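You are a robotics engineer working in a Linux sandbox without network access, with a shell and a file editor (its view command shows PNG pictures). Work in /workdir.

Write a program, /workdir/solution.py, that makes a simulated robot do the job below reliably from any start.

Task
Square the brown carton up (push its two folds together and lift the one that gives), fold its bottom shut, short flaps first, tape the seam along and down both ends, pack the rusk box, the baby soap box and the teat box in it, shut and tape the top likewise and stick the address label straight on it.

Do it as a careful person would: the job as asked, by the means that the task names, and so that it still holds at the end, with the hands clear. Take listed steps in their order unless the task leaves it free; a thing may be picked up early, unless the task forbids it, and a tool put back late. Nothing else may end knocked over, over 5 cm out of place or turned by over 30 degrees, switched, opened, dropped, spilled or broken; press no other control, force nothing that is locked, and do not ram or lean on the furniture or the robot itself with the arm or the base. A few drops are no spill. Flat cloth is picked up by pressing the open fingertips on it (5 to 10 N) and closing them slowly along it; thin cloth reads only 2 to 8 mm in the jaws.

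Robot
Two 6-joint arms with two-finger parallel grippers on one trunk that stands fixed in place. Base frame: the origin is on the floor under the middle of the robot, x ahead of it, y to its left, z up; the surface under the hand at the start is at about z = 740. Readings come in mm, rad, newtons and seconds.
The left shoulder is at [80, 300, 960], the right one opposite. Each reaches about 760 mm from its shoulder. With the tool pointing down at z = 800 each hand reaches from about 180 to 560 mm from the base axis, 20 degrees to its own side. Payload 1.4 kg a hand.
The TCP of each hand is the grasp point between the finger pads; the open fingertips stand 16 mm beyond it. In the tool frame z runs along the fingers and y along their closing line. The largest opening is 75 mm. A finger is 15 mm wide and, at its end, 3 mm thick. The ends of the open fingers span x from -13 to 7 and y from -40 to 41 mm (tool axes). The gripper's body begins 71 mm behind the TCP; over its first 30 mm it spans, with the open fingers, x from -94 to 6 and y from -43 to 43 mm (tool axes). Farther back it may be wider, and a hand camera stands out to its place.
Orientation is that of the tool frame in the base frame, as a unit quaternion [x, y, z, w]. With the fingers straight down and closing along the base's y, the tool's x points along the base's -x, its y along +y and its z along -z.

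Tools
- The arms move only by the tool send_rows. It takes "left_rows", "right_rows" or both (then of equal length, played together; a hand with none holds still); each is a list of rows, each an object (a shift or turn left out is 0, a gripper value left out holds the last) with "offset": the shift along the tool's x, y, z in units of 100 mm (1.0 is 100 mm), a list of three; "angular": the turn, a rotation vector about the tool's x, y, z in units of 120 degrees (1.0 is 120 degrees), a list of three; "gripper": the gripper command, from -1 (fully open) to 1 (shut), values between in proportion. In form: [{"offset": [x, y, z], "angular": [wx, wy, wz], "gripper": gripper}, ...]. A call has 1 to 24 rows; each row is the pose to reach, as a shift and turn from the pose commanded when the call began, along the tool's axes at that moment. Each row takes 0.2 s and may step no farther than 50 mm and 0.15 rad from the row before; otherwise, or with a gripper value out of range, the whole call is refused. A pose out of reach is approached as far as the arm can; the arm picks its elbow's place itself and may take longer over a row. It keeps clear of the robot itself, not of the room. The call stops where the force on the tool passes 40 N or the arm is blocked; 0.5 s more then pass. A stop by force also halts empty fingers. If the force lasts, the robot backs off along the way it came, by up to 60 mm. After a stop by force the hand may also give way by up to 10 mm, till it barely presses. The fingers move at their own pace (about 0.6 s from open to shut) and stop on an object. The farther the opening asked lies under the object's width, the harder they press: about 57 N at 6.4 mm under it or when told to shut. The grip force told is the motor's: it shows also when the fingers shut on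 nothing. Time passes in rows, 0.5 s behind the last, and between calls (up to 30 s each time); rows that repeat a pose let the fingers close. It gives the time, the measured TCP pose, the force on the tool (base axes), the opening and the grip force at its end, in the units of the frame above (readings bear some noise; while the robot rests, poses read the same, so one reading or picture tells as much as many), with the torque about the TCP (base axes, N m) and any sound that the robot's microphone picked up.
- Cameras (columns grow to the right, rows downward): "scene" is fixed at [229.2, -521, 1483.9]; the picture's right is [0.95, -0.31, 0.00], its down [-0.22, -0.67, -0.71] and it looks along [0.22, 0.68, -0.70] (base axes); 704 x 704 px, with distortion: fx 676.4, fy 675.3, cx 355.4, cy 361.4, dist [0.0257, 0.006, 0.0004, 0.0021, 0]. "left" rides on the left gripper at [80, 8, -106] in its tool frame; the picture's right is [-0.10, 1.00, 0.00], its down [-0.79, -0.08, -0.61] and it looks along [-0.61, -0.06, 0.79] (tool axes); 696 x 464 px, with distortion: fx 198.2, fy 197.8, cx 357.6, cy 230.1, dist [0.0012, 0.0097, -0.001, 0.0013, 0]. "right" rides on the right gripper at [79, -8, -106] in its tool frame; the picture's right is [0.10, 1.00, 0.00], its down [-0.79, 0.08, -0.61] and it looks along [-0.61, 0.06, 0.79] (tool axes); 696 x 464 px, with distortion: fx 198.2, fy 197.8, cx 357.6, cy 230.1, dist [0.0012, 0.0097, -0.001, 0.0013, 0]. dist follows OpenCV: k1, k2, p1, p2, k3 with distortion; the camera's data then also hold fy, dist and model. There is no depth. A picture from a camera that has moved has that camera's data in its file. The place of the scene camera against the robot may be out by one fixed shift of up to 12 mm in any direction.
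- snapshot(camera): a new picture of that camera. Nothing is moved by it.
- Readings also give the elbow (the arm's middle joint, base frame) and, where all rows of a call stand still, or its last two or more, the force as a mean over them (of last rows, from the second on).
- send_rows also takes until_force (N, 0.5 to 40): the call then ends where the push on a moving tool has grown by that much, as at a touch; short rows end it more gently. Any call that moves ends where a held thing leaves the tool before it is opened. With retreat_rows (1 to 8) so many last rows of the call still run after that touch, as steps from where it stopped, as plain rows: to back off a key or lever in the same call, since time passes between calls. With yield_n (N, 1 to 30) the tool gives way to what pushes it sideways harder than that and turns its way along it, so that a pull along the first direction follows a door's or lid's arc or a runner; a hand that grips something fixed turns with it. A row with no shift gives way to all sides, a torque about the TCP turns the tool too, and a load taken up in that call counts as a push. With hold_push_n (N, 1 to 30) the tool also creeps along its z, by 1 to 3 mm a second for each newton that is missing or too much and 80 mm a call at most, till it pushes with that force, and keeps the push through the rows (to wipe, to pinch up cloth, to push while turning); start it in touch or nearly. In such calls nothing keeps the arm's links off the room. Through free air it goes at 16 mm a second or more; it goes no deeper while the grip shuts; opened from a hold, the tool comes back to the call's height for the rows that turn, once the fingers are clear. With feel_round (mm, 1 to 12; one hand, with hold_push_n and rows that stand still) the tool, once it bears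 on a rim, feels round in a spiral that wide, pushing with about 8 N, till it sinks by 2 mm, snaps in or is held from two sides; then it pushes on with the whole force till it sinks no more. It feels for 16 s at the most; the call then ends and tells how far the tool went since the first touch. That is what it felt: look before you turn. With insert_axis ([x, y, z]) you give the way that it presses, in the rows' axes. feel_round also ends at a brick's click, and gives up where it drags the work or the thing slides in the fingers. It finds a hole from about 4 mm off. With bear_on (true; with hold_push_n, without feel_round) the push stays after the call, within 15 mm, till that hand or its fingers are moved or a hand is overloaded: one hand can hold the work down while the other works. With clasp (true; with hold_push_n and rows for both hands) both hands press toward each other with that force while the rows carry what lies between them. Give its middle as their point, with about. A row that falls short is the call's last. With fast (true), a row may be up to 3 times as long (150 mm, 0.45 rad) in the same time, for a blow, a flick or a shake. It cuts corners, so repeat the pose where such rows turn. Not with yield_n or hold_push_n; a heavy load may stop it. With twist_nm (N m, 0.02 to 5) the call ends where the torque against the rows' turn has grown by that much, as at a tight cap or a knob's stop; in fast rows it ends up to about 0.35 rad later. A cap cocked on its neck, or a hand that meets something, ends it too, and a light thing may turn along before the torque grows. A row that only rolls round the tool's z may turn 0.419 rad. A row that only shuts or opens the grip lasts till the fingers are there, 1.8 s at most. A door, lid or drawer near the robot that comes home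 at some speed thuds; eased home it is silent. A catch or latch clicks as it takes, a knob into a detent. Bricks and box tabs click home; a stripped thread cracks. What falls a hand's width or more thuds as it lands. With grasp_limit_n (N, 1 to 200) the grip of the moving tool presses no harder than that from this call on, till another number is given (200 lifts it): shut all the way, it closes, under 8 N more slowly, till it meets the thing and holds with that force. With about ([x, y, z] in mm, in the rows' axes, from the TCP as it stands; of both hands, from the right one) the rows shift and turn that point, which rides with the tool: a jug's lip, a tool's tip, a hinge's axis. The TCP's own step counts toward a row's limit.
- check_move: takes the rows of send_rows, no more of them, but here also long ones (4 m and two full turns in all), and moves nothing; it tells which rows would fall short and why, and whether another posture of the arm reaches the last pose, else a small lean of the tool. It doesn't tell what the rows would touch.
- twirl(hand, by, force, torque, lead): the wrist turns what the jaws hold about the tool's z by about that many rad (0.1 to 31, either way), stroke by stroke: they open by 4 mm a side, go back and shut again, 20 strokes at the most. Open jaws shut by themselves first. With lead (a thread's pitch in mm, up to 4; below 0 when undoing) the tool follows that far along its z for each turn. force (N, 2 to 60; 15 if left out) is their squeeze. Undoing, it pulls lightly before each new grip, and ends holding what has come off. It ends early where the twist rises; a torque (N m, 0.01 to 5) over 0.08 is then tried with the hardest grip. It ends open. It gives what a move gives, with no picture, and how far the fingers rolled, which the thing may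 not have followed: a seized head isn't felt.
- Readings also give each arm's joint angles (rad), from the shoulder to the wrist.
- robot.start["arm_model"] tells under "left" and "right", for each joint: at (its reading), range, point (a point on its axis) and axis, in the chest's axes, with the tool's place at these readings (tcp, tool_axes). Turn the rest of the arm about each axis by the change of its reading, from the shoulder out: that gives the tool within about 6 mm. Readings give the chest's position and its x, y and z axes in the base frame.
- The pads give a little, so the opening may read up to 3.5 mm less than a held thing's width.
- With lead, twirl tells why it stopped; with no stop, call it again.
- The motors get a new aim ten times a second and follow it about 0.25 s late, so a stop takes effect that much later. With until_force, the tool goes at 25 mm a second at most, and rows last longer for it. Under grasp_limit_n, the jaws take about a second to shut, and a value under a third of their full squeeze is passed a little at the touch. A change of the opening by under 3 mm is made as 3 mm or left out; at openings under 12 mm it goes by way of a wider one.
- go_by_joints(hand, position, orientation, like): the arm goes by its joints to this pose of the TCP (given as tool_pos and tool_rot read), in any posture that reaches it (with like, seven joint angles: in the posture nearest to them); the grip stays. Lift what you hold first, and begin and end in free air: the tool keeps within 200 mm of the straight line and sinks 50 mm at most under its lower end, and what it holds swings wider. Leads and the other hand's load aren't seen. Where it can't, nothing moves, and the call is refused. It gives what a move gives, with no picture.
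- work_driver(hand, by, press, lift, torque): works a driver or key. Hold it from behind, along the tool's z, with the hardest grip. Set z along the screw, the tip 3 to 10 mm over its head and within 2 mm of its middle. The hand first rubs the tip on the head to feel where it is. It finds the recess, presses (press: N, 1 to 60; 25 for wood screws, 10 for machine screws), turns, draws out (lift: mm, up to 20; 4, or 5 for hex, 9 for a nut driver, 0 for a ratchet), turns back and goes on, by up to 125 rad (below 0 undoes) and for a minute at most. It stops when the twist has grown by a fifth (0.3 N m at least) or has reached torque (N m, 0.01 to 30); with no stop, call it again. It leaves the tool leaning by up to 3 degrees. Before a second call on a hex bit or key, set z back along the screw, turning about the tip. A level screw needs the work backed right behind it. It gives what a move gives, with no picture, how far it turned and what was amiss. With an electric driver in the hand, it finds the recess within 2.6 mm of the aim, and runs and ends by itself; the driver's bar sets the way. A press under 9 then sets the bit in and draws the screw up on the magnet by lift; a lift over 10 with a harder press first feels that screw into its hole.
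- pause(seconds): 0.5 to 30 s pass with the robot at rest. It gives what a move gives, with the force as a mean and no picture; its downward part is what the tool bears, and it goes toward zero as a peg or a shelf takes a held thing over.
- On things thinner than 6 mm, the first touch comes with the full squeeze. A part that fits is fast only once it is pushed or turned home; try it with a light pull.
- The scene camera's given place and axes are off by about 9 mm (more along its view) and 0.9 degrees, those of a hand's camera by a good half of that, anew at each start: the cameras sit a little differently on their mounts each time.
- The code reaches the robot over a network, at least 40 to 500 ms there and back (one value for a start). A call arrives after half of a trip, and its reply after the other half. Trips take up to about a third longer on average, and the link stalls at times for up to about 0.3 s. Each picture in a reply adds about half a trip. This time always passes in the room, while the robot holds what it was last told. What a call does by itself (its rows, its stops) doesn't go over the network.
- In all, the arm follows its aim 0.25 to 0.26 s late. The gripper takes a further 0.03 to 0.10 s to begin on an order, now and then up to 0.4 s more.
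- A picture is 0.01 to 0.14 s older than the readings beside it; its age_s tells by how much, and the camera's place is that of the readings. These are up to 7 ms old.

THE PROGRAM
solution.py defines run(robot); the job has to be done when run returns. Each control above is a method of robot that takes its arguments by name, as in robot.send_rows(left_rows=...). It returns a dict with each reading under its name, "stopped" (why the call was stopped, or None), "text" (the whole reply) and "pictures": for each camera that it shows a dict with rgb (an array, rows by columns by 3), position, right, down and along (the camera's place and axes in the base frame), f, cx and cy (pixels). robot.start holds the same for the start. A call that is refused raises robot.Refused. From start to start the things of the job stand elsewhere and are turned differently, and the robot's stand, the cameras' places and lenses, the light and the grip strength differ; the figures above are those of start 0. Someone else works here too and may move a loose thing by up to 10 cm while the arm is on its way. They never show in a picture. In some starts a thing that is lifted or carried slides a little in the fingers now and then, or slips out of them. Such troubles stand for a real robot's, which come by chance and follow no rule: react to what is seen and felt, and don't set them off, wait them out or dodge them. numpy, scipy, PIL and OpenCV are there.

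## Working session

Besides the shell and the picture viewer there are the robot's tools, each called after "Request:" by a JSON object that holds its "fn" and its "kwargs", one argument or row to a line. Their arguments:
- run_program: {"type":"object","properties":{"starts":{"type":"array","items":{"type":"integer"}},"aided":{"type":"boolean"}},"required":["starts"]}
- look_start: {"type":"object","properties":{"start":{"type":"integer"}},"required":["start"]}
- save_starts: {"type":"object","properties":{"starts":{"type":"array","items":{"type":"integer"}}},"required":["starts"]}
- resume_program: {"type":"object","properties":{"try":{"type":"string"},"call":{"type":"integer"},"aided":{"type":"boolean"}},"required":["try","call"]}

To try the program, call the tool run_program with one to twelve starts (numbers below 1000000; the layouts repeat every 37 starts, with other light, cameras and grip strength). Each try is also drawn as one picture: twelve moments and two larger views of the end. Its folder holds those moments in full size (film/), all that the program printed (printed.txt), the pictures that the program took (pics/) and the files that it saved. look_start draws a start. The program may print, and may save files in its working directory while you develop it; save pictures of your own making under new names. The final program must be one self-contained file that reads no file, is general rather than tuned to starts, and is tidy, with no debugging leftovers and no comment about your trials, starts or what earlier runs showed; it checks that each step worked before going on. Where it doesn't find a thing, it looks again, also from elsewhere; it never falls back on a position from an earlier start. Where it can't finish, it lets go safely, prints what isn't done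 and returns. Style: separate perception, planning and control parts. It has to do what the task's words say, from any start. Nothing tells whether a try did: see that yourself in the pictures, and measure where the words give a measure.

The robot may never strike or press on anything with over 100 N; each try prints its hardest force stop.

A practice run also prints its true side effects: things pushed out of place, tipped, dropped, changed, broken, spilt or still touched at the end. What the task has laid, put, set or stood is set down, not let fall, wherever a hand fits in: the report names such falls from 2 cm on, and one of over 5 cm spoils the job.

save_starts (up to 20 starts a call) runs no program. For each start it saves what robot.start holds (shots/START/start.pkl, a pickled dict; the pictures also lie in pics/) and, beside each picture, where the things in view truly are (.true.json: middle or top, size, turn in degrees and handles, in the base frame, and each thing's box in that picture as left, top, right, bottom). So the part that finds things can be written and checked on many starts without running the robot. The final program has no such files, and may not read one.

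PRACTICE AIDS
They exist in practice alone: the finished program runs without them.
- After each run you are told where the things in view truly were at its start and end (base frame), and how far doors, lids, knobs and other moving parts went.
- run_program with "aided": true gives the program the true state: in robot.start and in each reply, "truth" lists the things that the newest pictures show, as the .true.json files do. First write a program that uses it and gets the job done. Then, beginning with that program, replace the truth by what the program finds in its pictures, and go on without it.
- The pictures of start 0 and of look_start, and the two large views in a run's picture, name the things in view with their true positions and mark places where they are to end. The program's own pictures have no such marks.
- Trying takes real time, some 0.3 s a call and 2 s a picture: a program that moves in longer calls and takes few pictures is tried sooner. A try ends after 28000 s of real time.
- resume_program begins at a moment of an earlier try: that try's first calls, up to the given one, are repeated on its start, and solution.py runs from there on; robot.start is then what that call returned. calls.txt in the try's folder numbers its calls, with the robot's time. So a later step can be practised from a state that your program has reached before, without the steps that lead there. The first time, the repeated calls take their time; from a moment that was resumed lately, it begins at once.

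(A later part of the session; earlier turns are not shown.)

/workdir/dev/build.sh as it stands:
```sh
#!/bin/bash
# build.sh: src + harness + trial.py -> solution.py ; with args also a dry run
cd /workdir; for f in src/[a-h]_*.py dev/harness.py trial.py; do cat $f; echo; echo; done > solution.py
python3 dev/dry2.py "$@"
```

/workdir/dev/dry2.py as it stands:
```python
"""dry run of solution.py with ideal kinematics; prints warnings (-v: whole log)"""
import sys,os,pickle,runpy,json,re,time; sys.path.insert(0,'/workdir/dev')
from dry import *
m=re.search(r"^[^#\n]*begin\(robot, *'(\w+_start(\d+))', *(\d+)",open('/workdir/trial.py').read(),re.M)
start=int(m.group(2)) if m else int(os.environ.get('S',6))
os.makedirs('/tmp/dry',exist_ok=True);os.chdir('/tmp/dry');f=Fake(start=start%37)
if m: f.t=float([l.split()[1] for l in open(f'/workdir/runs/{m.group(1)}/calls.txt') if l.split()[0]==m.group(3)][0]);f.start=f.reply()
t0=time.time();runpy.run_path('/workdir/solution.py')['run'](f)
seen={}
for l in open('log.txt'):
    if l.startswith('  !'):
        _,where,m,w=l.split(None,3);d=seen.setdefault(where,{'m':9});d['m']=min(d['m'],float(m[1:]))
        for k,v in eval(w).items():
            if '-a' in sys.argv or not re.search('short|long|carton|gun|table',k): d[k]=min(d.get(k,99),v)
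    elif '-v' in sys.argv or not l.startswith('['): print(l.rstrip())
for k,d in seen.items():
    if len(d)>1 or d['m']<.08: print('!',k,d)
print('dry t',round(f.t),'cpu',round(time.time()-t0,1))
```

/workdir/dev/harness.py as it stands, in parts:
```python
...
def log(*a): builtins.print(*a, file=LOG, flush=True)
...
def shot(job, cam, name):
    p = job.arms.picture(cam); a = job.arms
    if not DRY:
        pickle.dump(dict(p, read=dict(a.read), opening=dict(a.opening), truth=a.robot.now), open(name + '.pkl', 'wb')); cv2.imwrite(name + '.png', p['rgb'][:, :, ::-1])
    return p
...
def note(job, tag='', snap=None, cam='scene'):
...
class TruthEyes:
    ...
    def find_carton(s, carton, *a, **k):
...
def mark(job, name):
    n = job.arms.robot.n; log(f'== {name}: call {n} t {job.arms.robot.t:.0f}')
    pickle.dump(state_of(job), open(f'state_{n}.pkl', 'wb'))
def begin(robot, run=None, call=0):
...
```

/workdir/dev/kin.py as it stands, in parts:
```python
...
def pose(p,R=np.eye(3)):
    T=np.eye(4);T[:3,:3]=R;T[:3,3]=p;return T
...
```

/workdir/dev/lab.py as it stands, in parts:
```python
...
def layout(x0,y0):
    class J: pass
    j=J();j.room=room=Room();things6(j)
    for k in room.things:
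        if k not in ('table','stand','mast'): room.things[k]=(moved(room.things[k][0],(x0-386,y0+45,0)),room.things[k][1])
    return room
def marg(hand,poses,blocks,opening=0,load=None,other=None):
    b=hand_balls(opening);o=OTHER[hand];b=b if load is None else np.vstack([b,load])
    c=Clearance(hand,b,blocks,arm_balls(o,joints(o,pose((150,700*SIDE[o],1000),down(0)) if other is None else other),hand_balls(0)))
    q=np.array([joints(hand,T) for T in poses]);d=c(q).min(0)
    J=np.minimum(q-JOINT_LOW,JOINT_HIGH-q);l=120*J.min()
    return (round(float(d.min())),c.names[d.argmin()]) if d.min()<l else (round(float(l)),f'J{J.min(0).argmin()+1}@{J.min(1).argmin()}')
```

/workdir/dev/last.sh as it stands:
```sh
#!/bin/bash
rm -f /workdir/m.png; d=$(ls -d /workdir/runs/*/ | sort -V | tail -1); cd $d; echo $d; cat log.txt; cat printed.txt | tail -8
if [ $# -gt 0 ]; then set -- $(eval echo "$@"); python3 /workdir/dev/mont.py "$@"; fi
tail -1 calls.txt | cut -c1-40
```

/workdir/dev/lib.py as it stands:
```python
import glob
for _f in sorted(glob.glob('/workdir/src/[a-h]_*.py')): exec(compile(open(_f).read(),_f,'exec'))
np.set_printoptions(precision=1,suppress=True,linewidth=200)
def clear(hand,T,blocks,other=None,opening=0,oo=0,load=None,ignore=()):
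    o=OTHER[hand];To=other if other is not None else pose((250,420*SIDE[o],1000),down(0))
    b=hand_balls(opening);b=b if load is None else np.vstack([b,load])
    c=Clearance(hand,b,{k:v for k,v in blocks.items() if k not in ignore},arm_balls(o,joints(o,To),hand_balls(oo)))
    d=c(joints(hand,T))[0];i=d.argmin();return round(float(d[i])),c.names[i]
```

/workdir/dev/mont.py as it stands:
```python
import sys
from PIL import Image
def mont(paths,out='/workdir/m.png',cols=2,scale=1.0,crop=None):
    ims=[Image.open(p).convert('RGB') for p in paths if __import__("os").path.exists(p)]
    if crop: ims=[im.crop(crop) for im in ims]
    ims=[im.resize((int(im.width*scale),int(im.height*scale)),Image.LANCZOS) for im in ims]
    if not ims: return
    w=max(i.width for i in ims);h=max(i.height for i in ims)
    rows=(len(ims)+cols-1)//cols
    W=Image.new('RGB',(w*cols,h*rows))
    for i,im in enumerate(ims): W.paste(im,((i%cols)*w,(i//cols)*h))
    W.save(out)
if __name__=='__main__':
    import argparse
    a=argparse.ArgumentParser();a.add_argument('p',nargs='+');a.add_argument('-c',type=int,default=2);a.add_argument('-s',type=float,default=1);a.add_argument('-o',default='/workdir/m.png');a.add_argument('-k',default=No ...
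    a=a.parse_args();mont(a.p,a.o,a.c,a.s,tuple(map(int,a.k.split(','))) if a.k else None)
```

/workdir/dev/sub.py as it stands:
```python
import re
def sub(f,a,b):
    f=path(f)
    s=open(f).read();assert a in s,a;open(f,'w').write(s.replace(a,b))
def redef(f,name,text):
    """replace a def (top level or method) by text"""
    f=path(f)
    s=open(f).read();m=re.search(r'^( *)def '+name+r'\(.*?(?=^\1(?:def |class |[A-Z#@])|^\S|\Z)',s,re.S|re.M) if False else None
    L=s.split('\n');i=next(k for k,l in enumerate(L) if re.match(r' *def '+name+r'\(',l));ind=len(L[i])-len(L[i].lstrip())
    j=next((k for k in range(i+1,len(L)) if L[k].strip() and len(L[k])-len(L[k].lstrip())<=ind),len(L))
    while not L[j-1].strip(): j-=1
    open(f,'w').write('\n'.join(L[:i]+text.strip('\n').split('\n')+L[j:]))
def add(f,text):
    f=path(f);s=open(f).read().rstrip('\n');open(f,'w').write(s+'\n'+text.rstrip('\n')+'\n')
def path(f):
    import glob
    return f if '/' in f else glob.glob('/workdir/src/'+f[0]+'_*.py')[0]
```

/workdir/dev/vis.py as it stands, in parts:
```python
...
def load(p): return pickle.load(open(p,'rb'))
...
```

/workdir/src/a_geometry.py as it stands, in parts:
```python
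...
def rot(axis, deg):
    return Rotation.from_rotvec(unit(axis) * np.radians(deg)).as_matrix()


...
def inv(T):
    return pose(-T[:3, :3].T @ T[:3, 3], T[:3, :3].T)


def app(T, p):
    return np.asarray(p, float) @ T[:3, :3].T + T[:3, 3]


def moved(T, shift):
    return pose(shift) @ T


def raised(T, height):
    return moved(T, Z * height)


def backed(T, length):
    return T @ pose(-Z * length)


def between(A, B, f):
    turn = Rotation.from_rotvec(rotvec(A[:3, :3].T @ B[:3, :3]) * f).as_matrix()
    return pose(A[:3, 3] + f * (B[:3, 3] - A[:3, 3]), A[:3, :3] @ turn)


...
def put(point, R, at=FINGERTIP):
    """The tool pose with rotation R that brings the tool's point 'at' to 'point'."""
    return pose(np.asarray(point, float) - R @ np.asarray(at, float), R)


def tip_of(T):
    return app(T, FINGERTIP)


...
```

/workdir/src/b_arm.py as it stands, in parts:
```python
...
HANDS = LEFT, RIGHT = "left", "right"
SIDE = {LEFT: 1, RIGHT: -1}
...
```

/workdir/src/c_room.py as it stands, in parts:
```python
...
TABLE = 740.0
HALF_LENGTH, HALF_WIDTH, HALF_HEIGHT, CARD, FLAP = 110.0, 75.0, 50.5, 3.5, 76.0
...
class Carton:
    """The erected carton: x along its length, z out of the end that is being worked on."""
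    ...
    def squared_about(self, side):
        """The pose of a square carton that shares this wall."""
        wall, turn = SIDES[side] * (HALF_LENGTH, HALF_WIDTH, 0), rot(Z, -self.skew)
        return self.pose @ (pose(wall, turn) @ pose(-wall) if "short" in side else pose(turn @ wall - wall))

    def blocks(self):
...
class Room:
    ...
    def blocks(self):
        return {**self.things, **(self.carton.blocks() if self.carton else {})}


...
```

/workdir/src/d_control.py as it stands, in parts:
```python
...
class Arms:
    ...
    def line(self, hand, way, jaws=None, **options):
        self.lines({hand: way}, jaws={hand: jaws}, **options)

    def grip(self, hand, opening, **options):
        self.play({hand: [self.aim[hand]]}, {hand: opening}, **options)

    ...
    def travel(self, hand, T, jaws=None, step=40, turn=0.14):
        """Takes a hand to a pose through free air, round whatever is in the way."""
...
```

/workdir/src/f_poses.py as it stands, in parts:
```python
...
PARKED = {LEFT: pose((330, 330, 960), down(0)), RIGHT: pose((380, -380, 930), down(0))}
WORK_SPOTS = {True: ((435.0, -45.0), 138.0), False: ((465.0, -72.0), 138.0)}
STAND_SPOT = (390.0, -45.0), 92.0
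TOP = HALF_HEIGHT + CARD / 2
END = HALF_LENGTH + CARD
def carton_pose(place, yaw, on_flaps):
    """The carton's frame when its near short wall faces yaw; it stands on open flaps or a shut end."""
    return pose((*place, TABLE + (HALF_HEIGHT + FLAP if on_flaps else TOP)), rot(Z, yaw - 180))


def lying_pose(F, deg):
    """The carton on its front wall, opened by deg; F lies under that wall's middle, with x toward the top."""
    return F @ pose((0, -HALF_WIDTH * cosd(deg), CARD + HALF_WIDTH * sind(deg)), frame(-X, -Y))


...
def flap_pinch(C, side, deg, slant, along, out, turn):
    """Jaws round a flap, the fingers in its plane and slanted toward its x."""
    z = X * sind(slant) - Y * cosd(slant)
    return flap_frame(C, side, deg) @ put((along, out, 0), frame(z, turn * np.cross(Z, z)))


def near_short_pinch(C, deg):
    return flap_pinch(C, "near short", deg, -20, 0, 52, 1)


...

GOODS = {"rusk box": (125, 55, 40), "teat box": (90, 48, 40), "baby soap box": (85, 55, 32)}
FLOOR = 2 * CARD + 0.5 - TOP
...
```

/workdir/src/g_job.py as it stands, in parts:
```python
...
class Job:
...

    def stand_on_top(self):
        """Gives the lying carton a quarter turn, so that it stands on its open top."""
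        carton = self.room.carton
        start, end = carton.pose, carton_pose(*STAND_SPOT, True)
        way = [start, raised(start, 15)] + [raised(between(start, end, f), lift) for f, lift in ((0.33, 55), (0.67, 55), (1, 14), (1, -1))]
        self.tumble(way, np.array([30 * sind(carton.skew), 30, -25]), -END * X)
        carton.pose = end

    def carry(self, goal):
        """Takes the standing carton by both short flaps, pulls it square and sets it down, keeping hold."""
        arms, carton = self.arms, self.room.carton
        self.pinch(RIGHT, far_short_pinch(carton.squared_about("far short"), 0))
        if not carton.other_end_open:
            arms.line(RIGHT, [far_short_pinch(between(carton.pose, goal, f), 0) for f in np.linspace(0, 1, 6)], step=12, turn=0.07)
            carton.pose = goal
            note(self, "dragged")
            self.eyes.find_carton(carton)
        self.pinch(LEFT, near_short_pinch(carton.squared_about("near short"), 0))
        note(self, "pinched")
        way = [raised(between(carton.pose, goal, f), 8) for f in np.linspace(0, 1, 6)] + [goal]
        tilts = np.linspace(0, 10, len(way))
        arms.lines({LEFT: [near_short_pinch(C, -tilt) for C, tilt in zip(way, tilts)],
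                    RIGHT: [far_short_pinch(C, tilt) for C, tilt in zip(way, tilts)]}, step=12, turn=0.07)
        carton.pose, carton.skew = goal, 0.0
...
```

View /workdir/runs/075_start11/film.png

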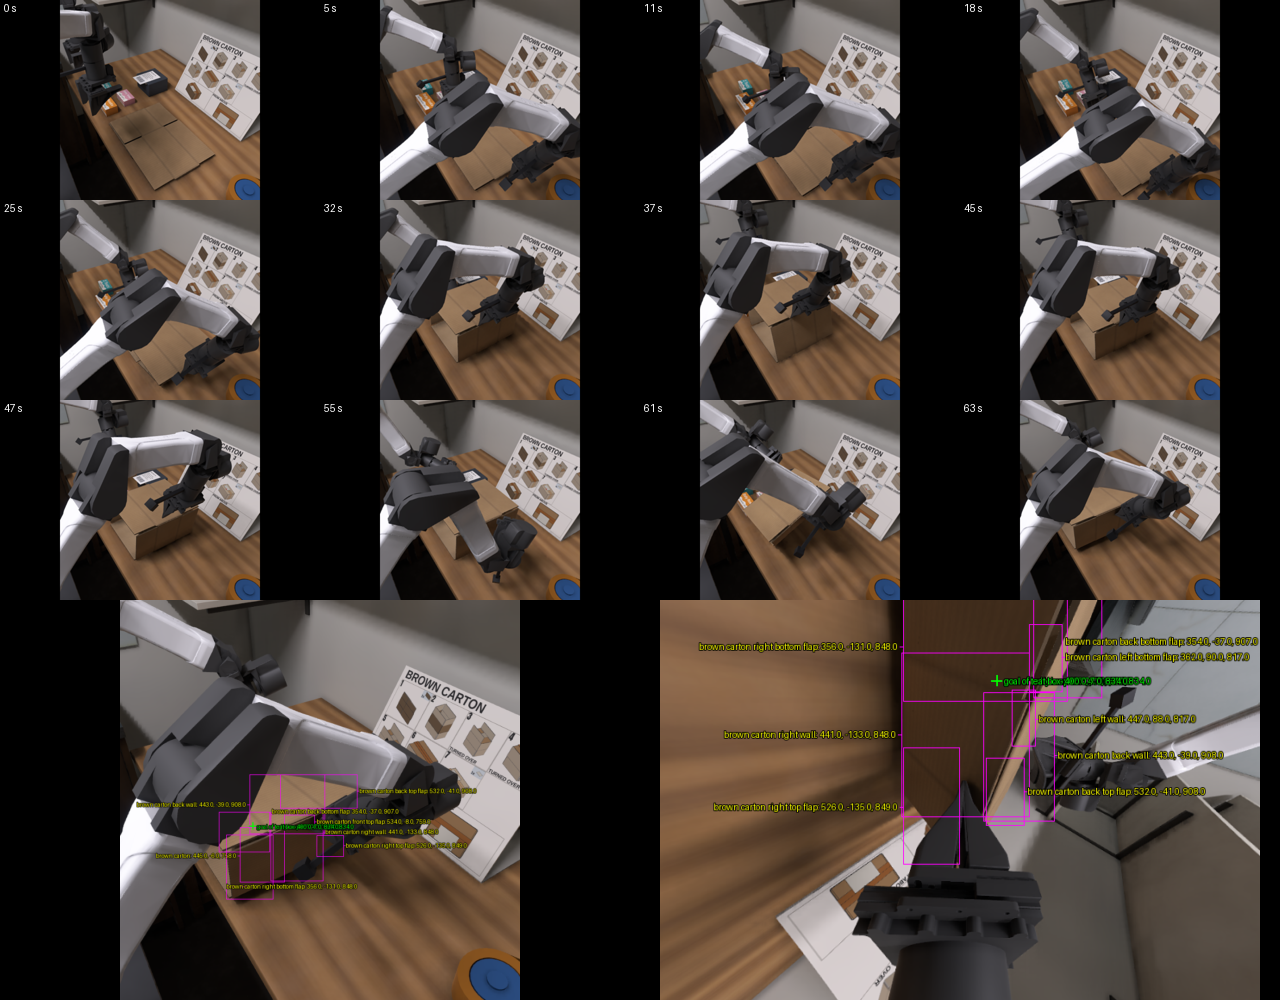

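```bash
cd /workdir/dev; cat > /tmp/a.py <<'E'
import sys; sys.path.insert(0,'/workdir/dev')
from lab import *
import itertools
for x0,y0 in ((386,-45),(386,55),(436,5),(486,-45),(486,55),(486,-79)):
    room=layout(x0,y0); F=pose((x0+3,y0-15,TABLE)); start=lying_pose(F,82); c=Carton(start,True); c.skew=8; room.carton=c
    res=[]
    for slant,along,turn,(gx,gy),psi in itertools.product((-50,-40,-30,-20,-10,0),(0,20,40),(1,-1),((390,-45),(430,-45),(390,-90)),(92,115,138)):
        end=carton_pose((gx,gy),psi,True); S=c.squared_about('far short')
        way=[S,raised(S,15)]+[raised(between(S,end,f),l) for f,l in ((.33,55),(.67,55),(1,14),(1,0))]
        P=[flap_pinch(C,'far short',0,slant,along,52,turn) for C in way]
        a=marg(RIGHT,[backed(P[0],45)]+P+[backed(P[-1],40)],room.things,40)
        b=marg(RIGHT,[backed(P[0],45),P[0]],{k:v for k,v in c.blocks().items() if 'long' in k},40)
        res.append((min(a[0],b[0]+10),a,b,slant,along,turn,gx,gy,psi))
    res.sort(key=lambda r:-r[0]); print(x0,y0)
    seen=set()
    for r in res:
        k=(r[3],r[5])
        if k not in seen and len(seen)<5: seen.add(k); print('  ',r)
E
python3 /tmp/a.py
```

```text
386 -45
   (-92, (-92, 'J6@7'), (-60, 'J4@1'), -20, 0, 1, 390, -45, 92)
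   (-96, (-96, 'J4@7'), (-63, 'J4@1'), -10, 40, -1, 390, -90, 92)
   (-107, (-107, 'J4@7'), (-20, 'J3@1'), -20, 0, -1, 390, -90, 92)
   (-110, (-110, 'J4@1'), (-110, 'J4@1'), -10, 0, 1, 390, -45, 92)
   (-111, (-111, 'J4@7'), (-23, 'J6@1'), -30, 0, 1, 390, -90, 92)
386 55
   (-50, (-50, 'J4@7'), (19, 'J5@0'), -10, 0, -1, 390, -90, 92)
   (-73, (-73, 'J4@0'), (-73, 'J4@0'), 0, 40, -1, 390, -45, 92)
   (-85, (-85, 'J6@7'), (-33, 'J6@1'), -10, 0, 1, 390, -45, 92)
   (-92, (-92, 'J6@7'), (-1, 'J6@1'), -20, 0, 1, 390, -45, 92)
   (-107, (-107, 'J4@7'), (8, 'far long'), -20, 0, -1, 390, -90, 92)
436 5
   (-50, (-50, 'J4@7'), (-38, 'J4@1'), -10, 0, -1, 390, -90, 92)
   (-85, (-85, 'J6@7'), (-78, 'J6@1'), -10, 0, 1, 390, -45, 92)
   (-92, (-92, 'J6@7'), (-53, 'J6@1'), -20, 0, 1, 390, -45, 92)
   (-107, (-107, 'J4@7'), (4, 'J3@0'), -20, 0, -1, 390, -90, 92)
   (-110, (-110, 'J4@0'), (-110, 'J4@0'), 0, 40, -1, 390, -45, 92)
486 -45
   (-78, (-78, 'J4@0'), (-78, 'J4@0'), -10, 0, -1, 390, -45, 92)
   (-92, (-92, 'J6@7'), (-83, 'J6@1'), -20, 0, 1, 390, -45, 92)
   (-107, (-107, 'J4@7'), (-3, 'J3@0'), -20, 0, -1, 390, -90, 92)
   (-110, (-110, 'J4@0'), (-110, 'J4@0'), -10, 40, 1, 390, -45, 92)
   (-111, (-111, 'J4@7'), (-75, 'J6@1'), -30, 0, 1, 390, -90, 92)
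486 55
   (-50, (-50, 'J4@7'), (0, 'J4@1'), -10, 0, -1, 390, -90, 92)
   (-56, (-56, 'J4@0'), (-56, 'J4@0'), 0, 40, -1, 390, -45, 92)
   (-85, (-85, 'J6@7'), (-83, 'J6@1'), -10, 0, 1, 390, -45, 92)
   (-92, (-92, 'J6@7'), (-61, 'J6@1'), -20, 0, 1, 390, -45, 92)
   (-107, (-107, 'J4@7'), (8, 'far long'), -20, 0, -1, 390, -90, 92)
486 -79
   (-96, (-96, 'J4@0'), (-96, 'J4@0'), -10, 20, -1, 390, -45, 92)
   (-105, (-105, 'J4@0'), (-105, 'J4@0'), -20, 20, 1, 390, -45, 92)
   (-107, (-107, 'J4@7'), (-12, 'J3@0'), -20, 0, -1, 390, -90, 92)
   (-111, (-111, 'J4@7'), (-86, 'J6@1'), -30, 0, 1, 390, -90, 92)
   (-140, (-140, 'J4@0'), (-140, 'J4@0'), -10, 0, 1, 390, -45, 92)
```

```bash
cd /workdir/dev; cat > /tmp/a.py <<'E'
import sys; sys.path.insert(0,'/workdir/dev')
from lab import *
import itertools
lay=((386,-45),(386,55),(436,5),(486,-45),(486,55),(486,-79))
allr={}
for x0,y0 in lay:
    room=layout(x0,y0); F=pose((x0+3,y0-15,TABLE)); start=lying_pose(F,82); c=Carton(start,True); c.skew=8; room.carton=c
    res=[]
    for hand,slant,along,turn,(gx,gy),psi,d0 in itertools.product(HANDS,(30,45,55,65),(-40,0,40),(1,-1),((400,-45),),(92,120),(0,-12)):
        sl=slant*-SIDE[hand]
        end=carton_pose((gx,gy),psi,True); S=c.squared_about('far long')
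        way=[S,raised(S,15)]+[raised(between(S,end,f),l) for f,l in ((.33,55),(.67,55),(1,14),(1,0))]
        P=[flap_pinch(C,'far long',d0*(i<2),sl,along,56,turn) for i,C in enumerate(way)]
        a=marg(hand,[moved(P[0],-X*35)]+P+[raised(P[-1],35)],room.things,40)
        b=marg(hand,[moved(P[0],-X*35),P[0]],{k:v for k,v in c.blocks().items() if 'short' in k},40)
        res.append((min(a[0],b[0]+10),a,b,hand,slant,along,turn,psi,d0)); allr.setdefault(res[-1][3:],[]).append(res[-1][0])
    res.sort(key=lambda r:-r[0]); print(x0,y0)
    seen=set()
    for r in res:
        k=(r[3],r[6],r[8])
        if k not in seen and len(seen)<4: seen.add(k); print('  ',r)
for k in sorted(allr,key=lambda k:-min(allr[k]))[:8]: print(k,allr[k])
E
python3 /tmp/a.py
```

```text
386 -45
   (12, (12, 'stand'), (41, 'near short'), 'left', 30, 0, 1, 120, -12)
   (-6, (-6, 'J6@4'), (8, 'J4@1'), 'left', 30, 40, -1, 92, -12)
   (-16, (-16, 'stand'), (-12, 'J4@0'), 'left', 30, 0, 1, 120, 0)
   (-26, (-26, 'J4@0'), (-26, 'J4@0'), 'left', 30, -40, -1, 92, 0)
386 55
   (12, (12, 'stand'), (24, 'J4@1'), 'left', 30, 0, 1, 120, -12)
   (12, (12, 'stand'), (4, 'far short'), 'right', 45, 40, -1, 92, -12)
   (0, (0, 'J6@4'), (15, 'J4@1'), 'right', 30, 40, 1, 92, -12)
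   (-20, (-20, 'J6@5'), (-1, 'J4@1'), 'left', 30, -40, -1, 92, -12)
436 5
   (22, (22, 'stand'), (37, 'J4@1'), 'left', 30, 0, 1, 120, -12)
   (-1, (-1, 'J4@0'), (-1, 'J4@0'), 'right', 45, 40, -1, 92, -12)
   (-4, (-4, 'J4@0'), (-4, 'J4@0'), 'right', 30, 40, 1, 92, -12)
   (-11, (-11, 'J6@5'), (5, 'J4@0'), 'left', 30, 0, -1, 92, -12)
486 -45
   (37, (37, 'J4@7'), (41, 'near short'), 'left', 30, 0, 1, 120, -12)
   (1, (1, 'J4@0'), (0, 'far short'), 'right', 65, -40, 1, 92, -12)
   (-1, (-1, 'J6@4'), (8, 'near short'), 'left', 30, 40, -1, 92, -12)
   (-6, (-6, 'stand'), (-5, 'J4@0'), 'left', 30, 0, 1, 120, 0)
486 55
   (22, (22, 'J4@0'), (22, 'J4@0'), 'left', 30, 0, 1, 120, -12)
   (14, (21, 'J4@0'), (4, 'far short'), 'right', 45, 40, -1, 92, -12)
   (8, (8, 'J4@0'), (8, 'J4@0'), 'right', 30, 0, 1, 92, -12)
   (-11, (-11, 'J6@5'), (-4, 'J4@0'), 'left', 30, 0, -1, 92, -12)
486 -79
   (37, (37, 'J4@7'), (41, 'near short'), 'left', 30, 0, 1, 120, -12)
   (10, (19, 'J4@0'), (0, 'far short'), 'right', 65, -40, 1, 92, -12)
   (-2, (-2, 'J6@5'), (0, 'near short'), 'left', 45, 40, -1, 92, -12)
   (-6, (-6, 'stand'), (7, 'J4@0'), 'left', 30, 0, 1, 120, 0)
('left', 30, 0, 1, 120, -12) [12, 12, 22, 37, 22, 37]
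('left', 30, 40, 1, 120, -12) [12, 6, 22, 37, 8, 37]
('left', 45, -40, 1, 120, -12) [12, 2, 13, 13, 9, 13]
('left', 45, -40, 1, 92, -12) [-6, -6, -6, -6, -6, -6]
('left', 45, 0, 1, 92, -12) [12, -15, 7, 27, -4, 33]
('left', 45, 0, 1, 120, -12) [12, -15, 7, 27, -4, 33]
('left', 30, -40, 1, 120, -12) [-18, -18, -18, -18, -18, -18]
('left', 30, -40, -1, 92, -12) [-21, -20, -20, -20, -20, -20]
```

```bash
cd /workdir/dev; cat > /tmp/a.py <<'E'
import sys; sys.path.insert(0,'/workdir/dev')
from lab import *
import itertools
lay=((386,-45),(386,55),(436,5),(486,-45),(486,55),(486,-79),(436,-45))
allr={}
def way_of(S,end,d0):
    e=app(S,(0,-HALF_WIDTH-CARD,-HALF_HEIGHT-FLAP)); tipped=pose(e,rot(-S[:3,0],d0))@pose(-e)@S
    return [tipped]+[raised(between(tipped,end,f),l) for f,l in ((.25,20),(.5,28),(.75,28),(1,14),(1,0))]
pts=np.array([(x,y,z) for x in np.linspace(-118,118,9) for y in np.linspace(-79,79,7) for z in np.linspace(-126,126,9) if abs(x)>110 or abs(y)>70])
for x0,y0 in lay:
    room=layout(x0,y0); F=pose((x0+3,y0-15,TABLE)); start=lying_pose(F,82); c=Carton(start,True); c.skew=8; room.carton=c
    res=[];hand=LEFT
    for slant,along,((gx,gy),psi),d0 in itertools.product((20,30,40),(-30,0,30),(((400,-45),120),((420,-55),130),((435,-45),138)),(15,22)):
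        sl=-slant
        end=carton_pose((gx,gy),psi,True); S=c.squared_about('far long')
        way=way_of(S,end,d0)
        P=[flap_pinch(C,'far long',0,sl,along,52,1) for C in way]
        P0=put(tip_of(flap_pinch(S,'far long',0,sl,along,52,1)),P[0][:3,:3])
        a=marg(hand,[backed(P0,40),P0]+P+[backed(P[-1],40)],room.things,40)
        allr.setdefault((slant,along,gx,psi,d0),[]).append(a)
    W=np.vstack([app(C,pts) for C in way]);print(x0,y0,{k:round(np.linalg.norm(np.maximum(abs(app(inv(T),W))-h,0),axis=1).min()) for k,(T,h) in room.things.items() if k not in('mast','gun','teat box')},[round(app(C,pts)[:,2].min()-740) for C in way])
for k in sorted(allr,key=lambda k:-min(allr[k])[0])[:14]: print(k,[a[0] for a in allr[k]],min(allr[k]))
E
python3 /tmp/a.py
```

```text
386 -45 {'table': 0, 'stand': 97, 'rusk box': 79, 'baby soap box': 42, 'feeder': 38, 'label': 57, 'leaflet': 63} [-2, -10, -12, -1, 14, 0]
386 55 {'table': 0, 'stand': 97, 'rusk box': 88, 'baby soap box': 98, 'feeder': 88, 'label': 110, 'leaflet': 63} [-2, -10, -12, -1, 14, 0]
436 5 {'table': 0, 'stand': 126, 'rusk box': 82, 'baby soap box': 75, 'feeder': 63, 'label': 85, 'leaflet': 99} [-2, -10, -12, -1, 14, 0]
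486 -45 {'table': 0, 'stand': 126, 'rusk box': 24, 'baby soap box': 37, 'feeder': 46, 'label': 60, 'leaflet': 114} [-2, -10, -12, -1, 14, 0]
486 55 {'table': 0, 'stand': 126, 'rusk box': 88, 'baby soap box': 98, 'feeder': 91, 'label': 110, 'leaflet': 114} [-2, -10, -12, -1, 14, 0]
486 -79 {'table': 0, 'stand': 126, 'rusk box': 0, 'baby soap box': 15, 'feeder': 33, 'label': 43, 'leaflet': 114} [-2, -10, -12, -1, 14, 0]
436 -45 {'table': 0, 'stand': 126, 'rusk box': 41, 'baby soap box': 38, 'feeder': 38, 'label': 60, 'leaflet': 99} [-2, -10, -12, -1, 14, 0]
(30, -30, 400, 120, 22) [26, 26, 34, 34, 34, 34, 34] (26, 'stand')
(30, -30, 435, 138, 22) [26, 26, 36, 36, 36, 36, 36] (26, 'stand')
(30, 0, 400, 120, 22) [26, 23, 44, 48, 36, 48, 44] (23, 'J3@0')
(30, 0, 420, 130, 22) [26, 23, 44, 51, 36, 51, 44] (23, 'J3@0')
(30, 0, 435, 138, 22) [26, 23, 44, 55, 36, 55, 44] (23, 'J3@0')
(30, -30, 420, 130, 22) [17, 17, 17, 17, 17, 17, 17] (17, 'J3@6')
(40, -30, 400, 120, 22) [26, 17, 44, 64, 36, 64, 44] (17, 'J3@0')
(40, -30, 420, 130, 22) [26, 17, 44, 64, 36, 64, 44] (17, 'J3@0')
(40, -30, 435, 138, 22) [26, 17, 44, 64, 36, 64, 44] (17, 'J3@0')
(20, 30, 435, 138, 22) [14, 14, 14, 14, 14, 14, 14] (14, 'J4@8')
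(20, 30, 435, 138, 15) [13, 13, 14, 14, 14, 14, 14] (13, 'stand')
(30, -30, 400, 120, 15) [13, 13, 26, 34, 34, 34, 26] (13, 'stand')
(30, -30, 420, 130, 15) [13, 13, 17, 17, 17, 17, 17] (13, 'stand')
(30, -30, 435, 138, 15) [13, 13, 26, 36, 36, 36, 26] (13, 'stand')
```

```bash
cd /workdir; cat > dev/lay.py <<'E'
import json,glob,numpy as np
def truth(s):
    T={}
    for f in sorted(glob.glob(f'/workdir/shots/{s}/pics/*.true.json')):
        for t in json.load(open(f))['things']: T[t['name'].replace('brown carton ','')]=t
    return T
if __name__=='__main__':
    import pickle
    for s in range(37):
        T=truth(s);f=lambda k:('%4d %4d %4d'%(*T[k]['centre'][:2],T[k].get('yaw',0)) if k in T else ' '*14)
        st=pickle.load(open(f'/workdir/shots/{s}/start.pkl','rb'));p=st['pictures']['scene']
        print('%2d'%s,*[f(k)+'|' for k in ('brown carton','rusk box','baby soap box','teat box','address label','blue tape gun')],np.round(p['position']).astype(int),np.round(st['left_tool_pos'][:2]).astype(int),np.round(st['right_tool_pos'][:2]).astype(int))
E
python3 dev/lay.py
```

```text
 0  386   55  -90|  296  270  -90|  392  275  -84|  370  444   -2|  520  290  -90|               | [ 229 -521 1484] [252 305] [272  35]
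 1  312 -163 -135|  385   76 -127|  467  -15 -135|  554  120 -138|  573  -92 -135|               | [ 579  586 1453] [322  89] [ 326 -222]
 2  386    5  -90|  288  222  -92|  392  223  -88|  366  400   41|  520  240  -90|               | [ 143 -508 1476] [282 277] [272   9]
 3  430  -79  -91|  347  172  -90|  446  173  -89|  410  361  100|  570  190  -90|               | [ 165 -666 1367] [336 205] [264 -68]
 4  486  -45  -90|  373  177  -80|  491  170  -90|  460  292  -79|  620  190  -90|               | [ 253 -664 1358] [334 213] [ 317 -108]
 5               |  393  224  -94|  494  225  -89|  442  340 -170|  620  240  -90|               | [ 235 -494 1544] [307 248] [274 -20]
 6  386  -45  -90|  286  178  -86|  391  177  -88|  388  361 -171|  520  190  -90|               | [  14 -804 1700] [301 257] [273 -30]
 7  486    5  -90|  385  225  -92|  491  220  -90|  460  378  172|  620  240  -90|               | [ 360 -582 1551] [314 241] [272 -36]
 8               |  376  222  -92|  491  220  -90|  463  399  -86|  620  240  -90|               | [ 208 -808 1775] [283 278] [269 -50]
 9  483  -65  -89|  389  172  -94|  491  170  -90|  481  345  137|  620  190  -90|               | [ 112  727 1389] [292 165] [326 -75]
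10  481  -77  -88|  391  176  -92|  491  170  -90|  443  323  154|  620  190  -90|               | [ -670 -1268  2178] [235 489] [322 -94]
11  486  -45  -90|  396  170  -90|  491  170  -90|  442  297  -95|  620  190  -90|               | [ 167 -616 1402] [314 238] [270 -39]
12  486  -45  -90|  385  177  -87|  491  170  -90|  448  355  -18|  620  190  -90|               | [ 196 -731 1856] [342 270] [318 -98]
13  486  -45  -90|  385  176  -86|  487  170  -90|  455  320 -109|  620  190  -90|               | [ 399 -675 1509] [339 202] [268 -57]
14  386  -45  -90|  296  170  -90|  391  170  -90|  365  344  -52|  520  190  -90|               | [  90 -698 1903] [308 246] [267 -60]
15  312 -163 -135|  395   68 -137|  467  -15 -135|  565  126  120|  573  -92 -135|               | [ 632  931 1517] [325  74] [ 329 -217]
16  436    5  -90|  318  225 -104|  441  220  -90|  392  394  -53|  570  240  -90|               | [ 226 -541 1475] [301 255] [274   1]
17  434  -53  -90|  329  179  -83|  441  170  -90|  441  357 -100|  570  190  -90|               | [ 233 -575 1531] [318 235] [327 -74]
18  312 -163 -135|  396   64 -121|  467  -15 -135|  553  100  162|  573  -92 -135|               | [ 517  932 2244] [284 425] [ 297 -151]
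19  478  -12  -89|  396  220  -90|  491  220  -90|  463  378 -105|  620  240  -90|               | [ 181 -586 1382] [292 268] [269 -50]
20  486  -45  -90|  396  170  -90|  491  170  -90|  499  350   35|  620  190  -90|               | [ 358 -514 1544] [339 204] [270 -42]
21               |  374  173  -95|  491  170  -90|  464  339  -71|  620  190  -90|               | [ 189 -921 1623] [289 167] [267 -55]
22  486  -45  -90|  387  178  -95|  491  170  -90|  495  357  -76|  620  190  -90|               | [  19 -998 2053] [374 211] [322 -91]
23  486  -45  -90|  382  170  -89|  492  173  -91|  471  360 -108|  620  190  -90|               | [ 338 -495 1590] [335 211] [267 -62]
24  436  -45  -90|  346  174  -87|  441  170  -90|  403  348  -85|  570  190  -90|               | [ 118 -658 1354] [317 234] [324 -84]
25  386    5  -90|  269  226  -96|  391  220  -90|  370  405 -102|  520  240  -90|               | [ 245 -693 1378] [274 286] [271 -36]
26  486  -45  -90|  391  170  -90|  491  170  -90|  449  298 -108|  620  190  -90|               | [ 234 -441 1621] [318 235] [270 -36]
27  486  -45  -90|  382  170  -90|  491  179  -90|  446  339  -96|  620  190  -90|               | [ 128 -585 1457] [366 280] [270 -43]
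28  436  -45  -90|  321  170  -88|  444  179  -94|  416  344   62|  570  190  -90|               | [  35 -891 1622] [377 284] [322 -94]
29  436  -45  -90|  338  173  -96|  441  170  -90|  430  308 -126|  570  190  -90|               | [ 278 -697 1373] [319 232] [322 -84]
30  384  -52  -89|  262  172  -82|  391  170  -90|  399  297   49|  520  190  -90|               | [ 277  744 1325] [327 221] [269 -53]
31  486  -45  -90|  380  176  -93|  495  173  -86|  456  312   61|  620  190  -90|               | [ 128  819 1884] [229 493] [326 -76]
32  486  -45  -90|  396  170  -90|  497  170  -88|  448  301  -85|  620  190  -90|               | [  21 -537 1909] [321 232] [321 -91]
33  382 -234 -135|  457   -5 -136|  542  -82 -143|  628   58 -152|  643 -163 -135|               | [ 430  639 1484] [297 400] [ 325 -222]
34  486    5  -90|  376  226  -96|  491  220  -90|  441  380  -68|  620  240  -90|               | [  77 -824 1602] [340 280] [272 -19]
35  386    5  -90|  287  225  -79|  391  220  -90|  354  395   25|  520  240  -90|               | [ 199 -563 1516] [309 245] [273 -14]
36  436  -45  -90|  336  177  -81|  437  176  -89|  393  327   46|  570  190  -90|               | [ 205 -522 1634] [301 255] [268 -61]
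```

```bash
cd /workdir; python3 - <<'E'
import sys; sys.path.insert(0,'/workdir/dev')
from sub import *
sub('f',"STAND_SPOT = (390.0, -45.0), 92.0\n","")
sub('f','''def near_short_pinch(''','''def roof_pinch(C):
    """The left jaws on the flap that is uppermost while the carton lies."""
    return flap_pinch(C, "far long", 0, -30, 0, 50, 1)


def tipped(C, deg):
    """The lying carton, tipped about the far edge that it rests on."""
    edge = np.array([0, -HALF_WIDTH - CARD, -HALF_HEIGHT - FLAP])
    return C @ pose(edge, rot(X, -deg)) @ pose(-edge)


def aloft(C, height):
    """The open carton with its lowest corner at this height over the table."""
    return raised(C, TABLE + height + abs(C[2, :3]) @ (END, HALF_WIDTH + CARD, HALF_HEIGHT + FLAP) - C[2, 3])


def near_short_pinch(''')
redef('g','stand_on_top','''
    def stand_on_top(self):
        """Lifts the lying carton by a bottom flap and stands it on its open top."""
        arms, carton = self.arms, self.room.carton
        start, end = carton.squared_about("far long"), carton_pose(*WORK_SPOTS[True], True)
        first = tipped(start, 22)
        hook = [put(tip_of(roof_pinch(tipped(start, deg))), roof_pinch(first)[:3, :3]) for deg in (0, 11, 22)]
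        arms.travel(LEFT, backed(hook[0], 45), jaws=50)
        arms.line(LEFT, hook[0], step=12)
        note(self, "in")
        arms.line(LEFT, hook[1:], jaws=16, step=10)
        arms.grip(LEFT, 0)
        note(self, "pinched")
        way = [aloft(between(first, end, f), 15) for f in np.linspace(0, 1, 7)] + [end]
        arms.line(LEFT, [roof_pinch(C) for C in way[:4]], step=12, turn=0.08)
        note(self, "half")
        arms.line(LEFT, [roof_pinch(C) for C in way[4:]], step=12, turn=0.08)
        carton.pose = end @ inv(start) @ carton.pose
        note(self, "down")
        arms.grip(LEFT, 40)
        arms.line(LEFT, backed(roof_pinch(end), 45), step=12)
        note(self, "stood")
''')
E
cat > trial.py <<'E'
def trial(robot):
    job = begin(robot, '075_start11', 19); arms = job.arms
    arms.travel(RIGHT, PARKED[RIGHT]); note(job, 'parked'); shot(job, 'scene', 'lying'); shot(job, 'left', 'lyingL'); shot(job, 'right', 'lyingR')
    job.eyes.find_carton(job.room.carton); log(job.room.carton.skew)
    job.stand_on_top(); mark(job, 'stood'); shot(job, 'scene', 'end'); shot(job, 'left', 'endL')
E
S=11 dev/build.sh -a
```

```text
3.0
== stood: call 32 t 73
! stand_on_top:761 {'m': 0.75, 'l:far long': -2}
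! stand_on_top:770 {'m': 0.57, 'l:far long': -2}
dry t 74 cpu 0.7
```

Request:
{"fn": "resume_program", "kwargs": {
  "try": "075_start11",
  "call": 19,
  "aided": true
}}

```text
start 11: the program ran to its end; ended at 73 s after 16 calls; force stops 0; side effects: none; picture: runs/076_start11/film.png
truly, at the start (base frame, mm): brown carton middle [486.0, -45.0, 742.0], turned -90.0 degrees; rusk box middle [396.0, 170.0, 760.0], turned -90.0 degrees; brown carton inside top [441.0, -45.0, 818.0], turned -90.0 degrees; baby soap box middle [491.0, 170.0, 756.0], turned -90.0 degrees; teat box middle [442.0, 297.0, 760.0], turned -95.0 degrees; address label middle [620.0, 190.0, 815.0], turned -90.0 degrees; brown carton left bottom flap middle [401.0, -10.0, 748.0], turned to 0.0 degrees (shut 90.0, open 0.0); brown carton front bottom flap middle [397.0, -45.0, 742.0], turned to 0.0 degrees (shut 90.0, open 0.0); brown carton back bottom flap middle [397.0, -195.0, 751.0], turned to 0.0 degrees (shut 90.0, open 0.0); brown carton left wall middle [486.0, -10.0, 748.0], turned to 2.0 degrees (shut 90.0, open 0.0); brown carton right bottom flap middle [401.0, -230.0, 744.0], turned to -0.0 degrees (shut 90.0, open 0.0); brown carton back wall middle [486.0, -195.0, 751.0], turned to 178.0 degrees (shut 90.0, open 0.0); brown carton right wall middle [486.0, -230.0, 744.0], turned to 2.0 degrees (shut 90.0, open 0.0); brown carton left top flap middle [571.0, -10.0, 748.0], turned to 0.0 degrees (shut 90.0, open 0.0); brown carton front top flap middle [575.0, -45.0, 742.0], turned to 0.0 degrees (shut 90.0, open 0.0); label feeder middle [646.0, 190.0, 777.0], turned -90.0 degrees
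truly, at the end (base frame, mm): brown carton middle [369.0, -88.0, 866.0], turned -41.0 degrees; brown carton inside top [419.0, -30.0, 911.0], turned -41.0 degrees; address label middle [620.0, 190.0, 815.0], turned -90.0 degrees; brown carton back bottom flap middle [488.0, 7.0, 955.0], turned to 1.4 degrees (shut 90.0, open 0.0); brown carton left bottom flap middle [344.0, 34.0, 951.0], turned to 0.0 degrees (shut 90.0, open 0.0); brown carton back wall middle [489.0, 8.0, 866.0], turned to 100.9 degrees (shut 90.0, open 0.0); brown carton front bottom flap middle [369.0, -88.0, 955.0], turned to 0.1 degrees (shut 90.0, open 0.0); brown carton right bottom flap middle [513.0, -113.0, 951.0], turned to -0.0 degrees (shut 90.0, open 0.0); brown carton left wall middle [344.0, 34.0, 866.0], turned to 79.1 degrees (shut 90.0, open 0.0); brown carton right wall middle [513.0, -113.0, 866.0], turned to 79.1 degrees (shut 90.0, open 0.0); brown carton back top flap middle [489.0, 8.0, 778.0], turned to 0.0 degrees (shut 90.0, open 0.0); blue tape gun middle [535.0, -478.0, 769.0], turned -1.0 degrees; brown carton left top flap middle [344.0, 34.0, 782.0], turned to 0.0 degrees (shut 90.0, open 0.0); brown carton right top flap middle [513.0, -113.0, 782.0], turned to -0.0 degrees (shut 90.0, open 0.0); brown carton front top flap middle [369.0, -87.0, 778.0], turned to 1.2 degrees (shut 90.0, open 0.0); label feeder middle [646.0, 190.0, 777.0], turned -90.0 degrees
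truly, parts that move: brown carton left bottom flap turns from 90 (shut) to 0 (open) degrees: 0 at the start, 0 to 0 on the way, 0 at the end; brown carton front bottom flap turns from 90 (shut) to 0 (open) degrees: 0 at the start, 0 to 0.1 on the way, 0.1 at the end; brown carton back bottom flap turns from 90 (shut) to 0 (open) degrees: 0 at the start, -0.6 to 1.9 on the way, 1.4 at the end; brown carton left wall turns from 90 (shut) to 0 (open) degrees: 2 at the start, 2 to 135 on the way, 79.1 at the end; brown carton right bottom flap turns from 90 (shut) to 0 (open) degrees: -0 at the start, -0 to -0 on the way, -0 at the end; brown carton back wall turns from 90 (shut) to 0 (open) degrees: 178 at the start, 45 to 178 on the way, 100.9 at the end; brown carton right wall turns from 90 (shut) to 0 (open) degrees: 2 at the start, 2 to 135 on the way, 79.1 at the end; brown carton left top flap turns from 90 (shut) to 0 (open) degrees: 0 at the start, 0 to 0 on the way, 0 at the end
```

```bash
cd /workdir; dev/last.sh lyingL.png lyingR.png endL.png end.png -s 0.8
```

```text
/workdir/runs/076_start11/
[49] parked Le[1,1,-3]F[0,1,4] Re[1,2,-3]F[1,-1,6] lw=80 [489,-54,742] y-90 t0
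10.299999999999997
[59] in Re[2,2,-3]F[1,-1,6] lw=80 [489,-54,742] y-90 t0
[63] pinched Le[-1,1,-3]F[2,-1,0] Re[2,2,-3]F[1,-1,6] w2.6 w0.0 lw=79 [498,-55,787] y-90 t21
[66] half Re[2,2,-3]F[1,-1,6] lw=79 [417,-73,868] y-66 t55
[69] down Le[0,1,4]F[1,-2,-4] Re[2,2,-3]F[1,-1,6] lw=79 d[3,-1,1] 1.0deg t90
[72] stood Le[1,0,-4]F[-2,1,4] Re[2,2,-3]F[1,-1,6] lw=79 d[5,-1,0] 1.0deg t90
== stood: call 33 t 72
35 72.6 s snapshot
```

View /workdir/m.png

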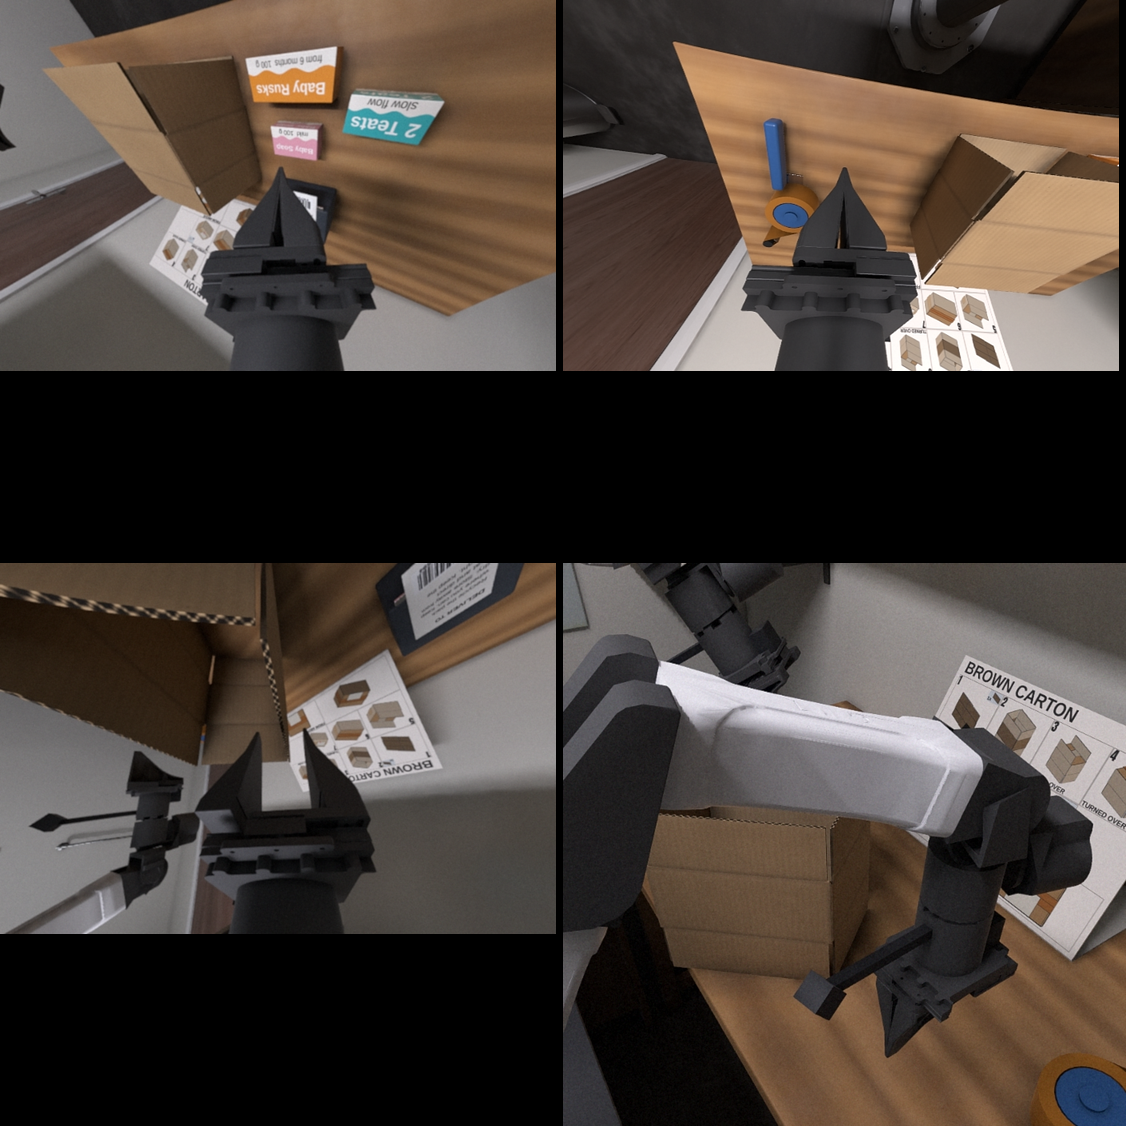

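```bash
cd /workdir; python3 dev/mont.py shots/{3,9,22,33}/pics/000_{left,right}.png -c 2 -s 0.9; python3 -c "
import pickle;s=pickle.load(open('shots/3/start.pkl','rb'));print({k:v for k,v in s['pictures']['left'].items() if k!='rgb'})
import json;print(json.load(open('shots/3/pics/000_left.true.json'))['things'][:3])"
```

```text
{'position': array([ 257.3,  214.3, 1063. ]), 'right': array([ 0.1017,  0.9947, -0.0121]), 'down': array([ 0.7869, -0.0729,  0.6129]), 'along': array([ 0.6087, -0.0718, -0.7901]), 'f': 198.2, 'cx': 357.6, 'cy': 230.1, 'fy': 197.8, 'dist': array([ 0.0012,  0.0097, -0.001 ,  0.0013,  0.    ]), 'model': 'radial', 'age_s': 0.021}
[{'name': 'brown carton', 'centre': [430.0, -79.0, 742.0], 'size': [220.0, 101.0, 4.0], 'yaw': -91.0, 'tilt': 0, 'foot_top_z': [740.0, 743.0], 'box': [170, 170, 279, 220]}, {'name': 'rusk box', 'centre': [347.0, 172.0, 760.0], 'size': [125.0, 55.0, 40.0], 'yaw': -90.0, 'tilt': 0, 'foot_top_z': [740.0, 780.0], 'box': [292, 127, 385, 175]}, {'name': 'brown carton inside', 'top': [385.0, -78.0, 818.0], 'size': [208.0, 138.0], 'yaw': -91.0}]
```

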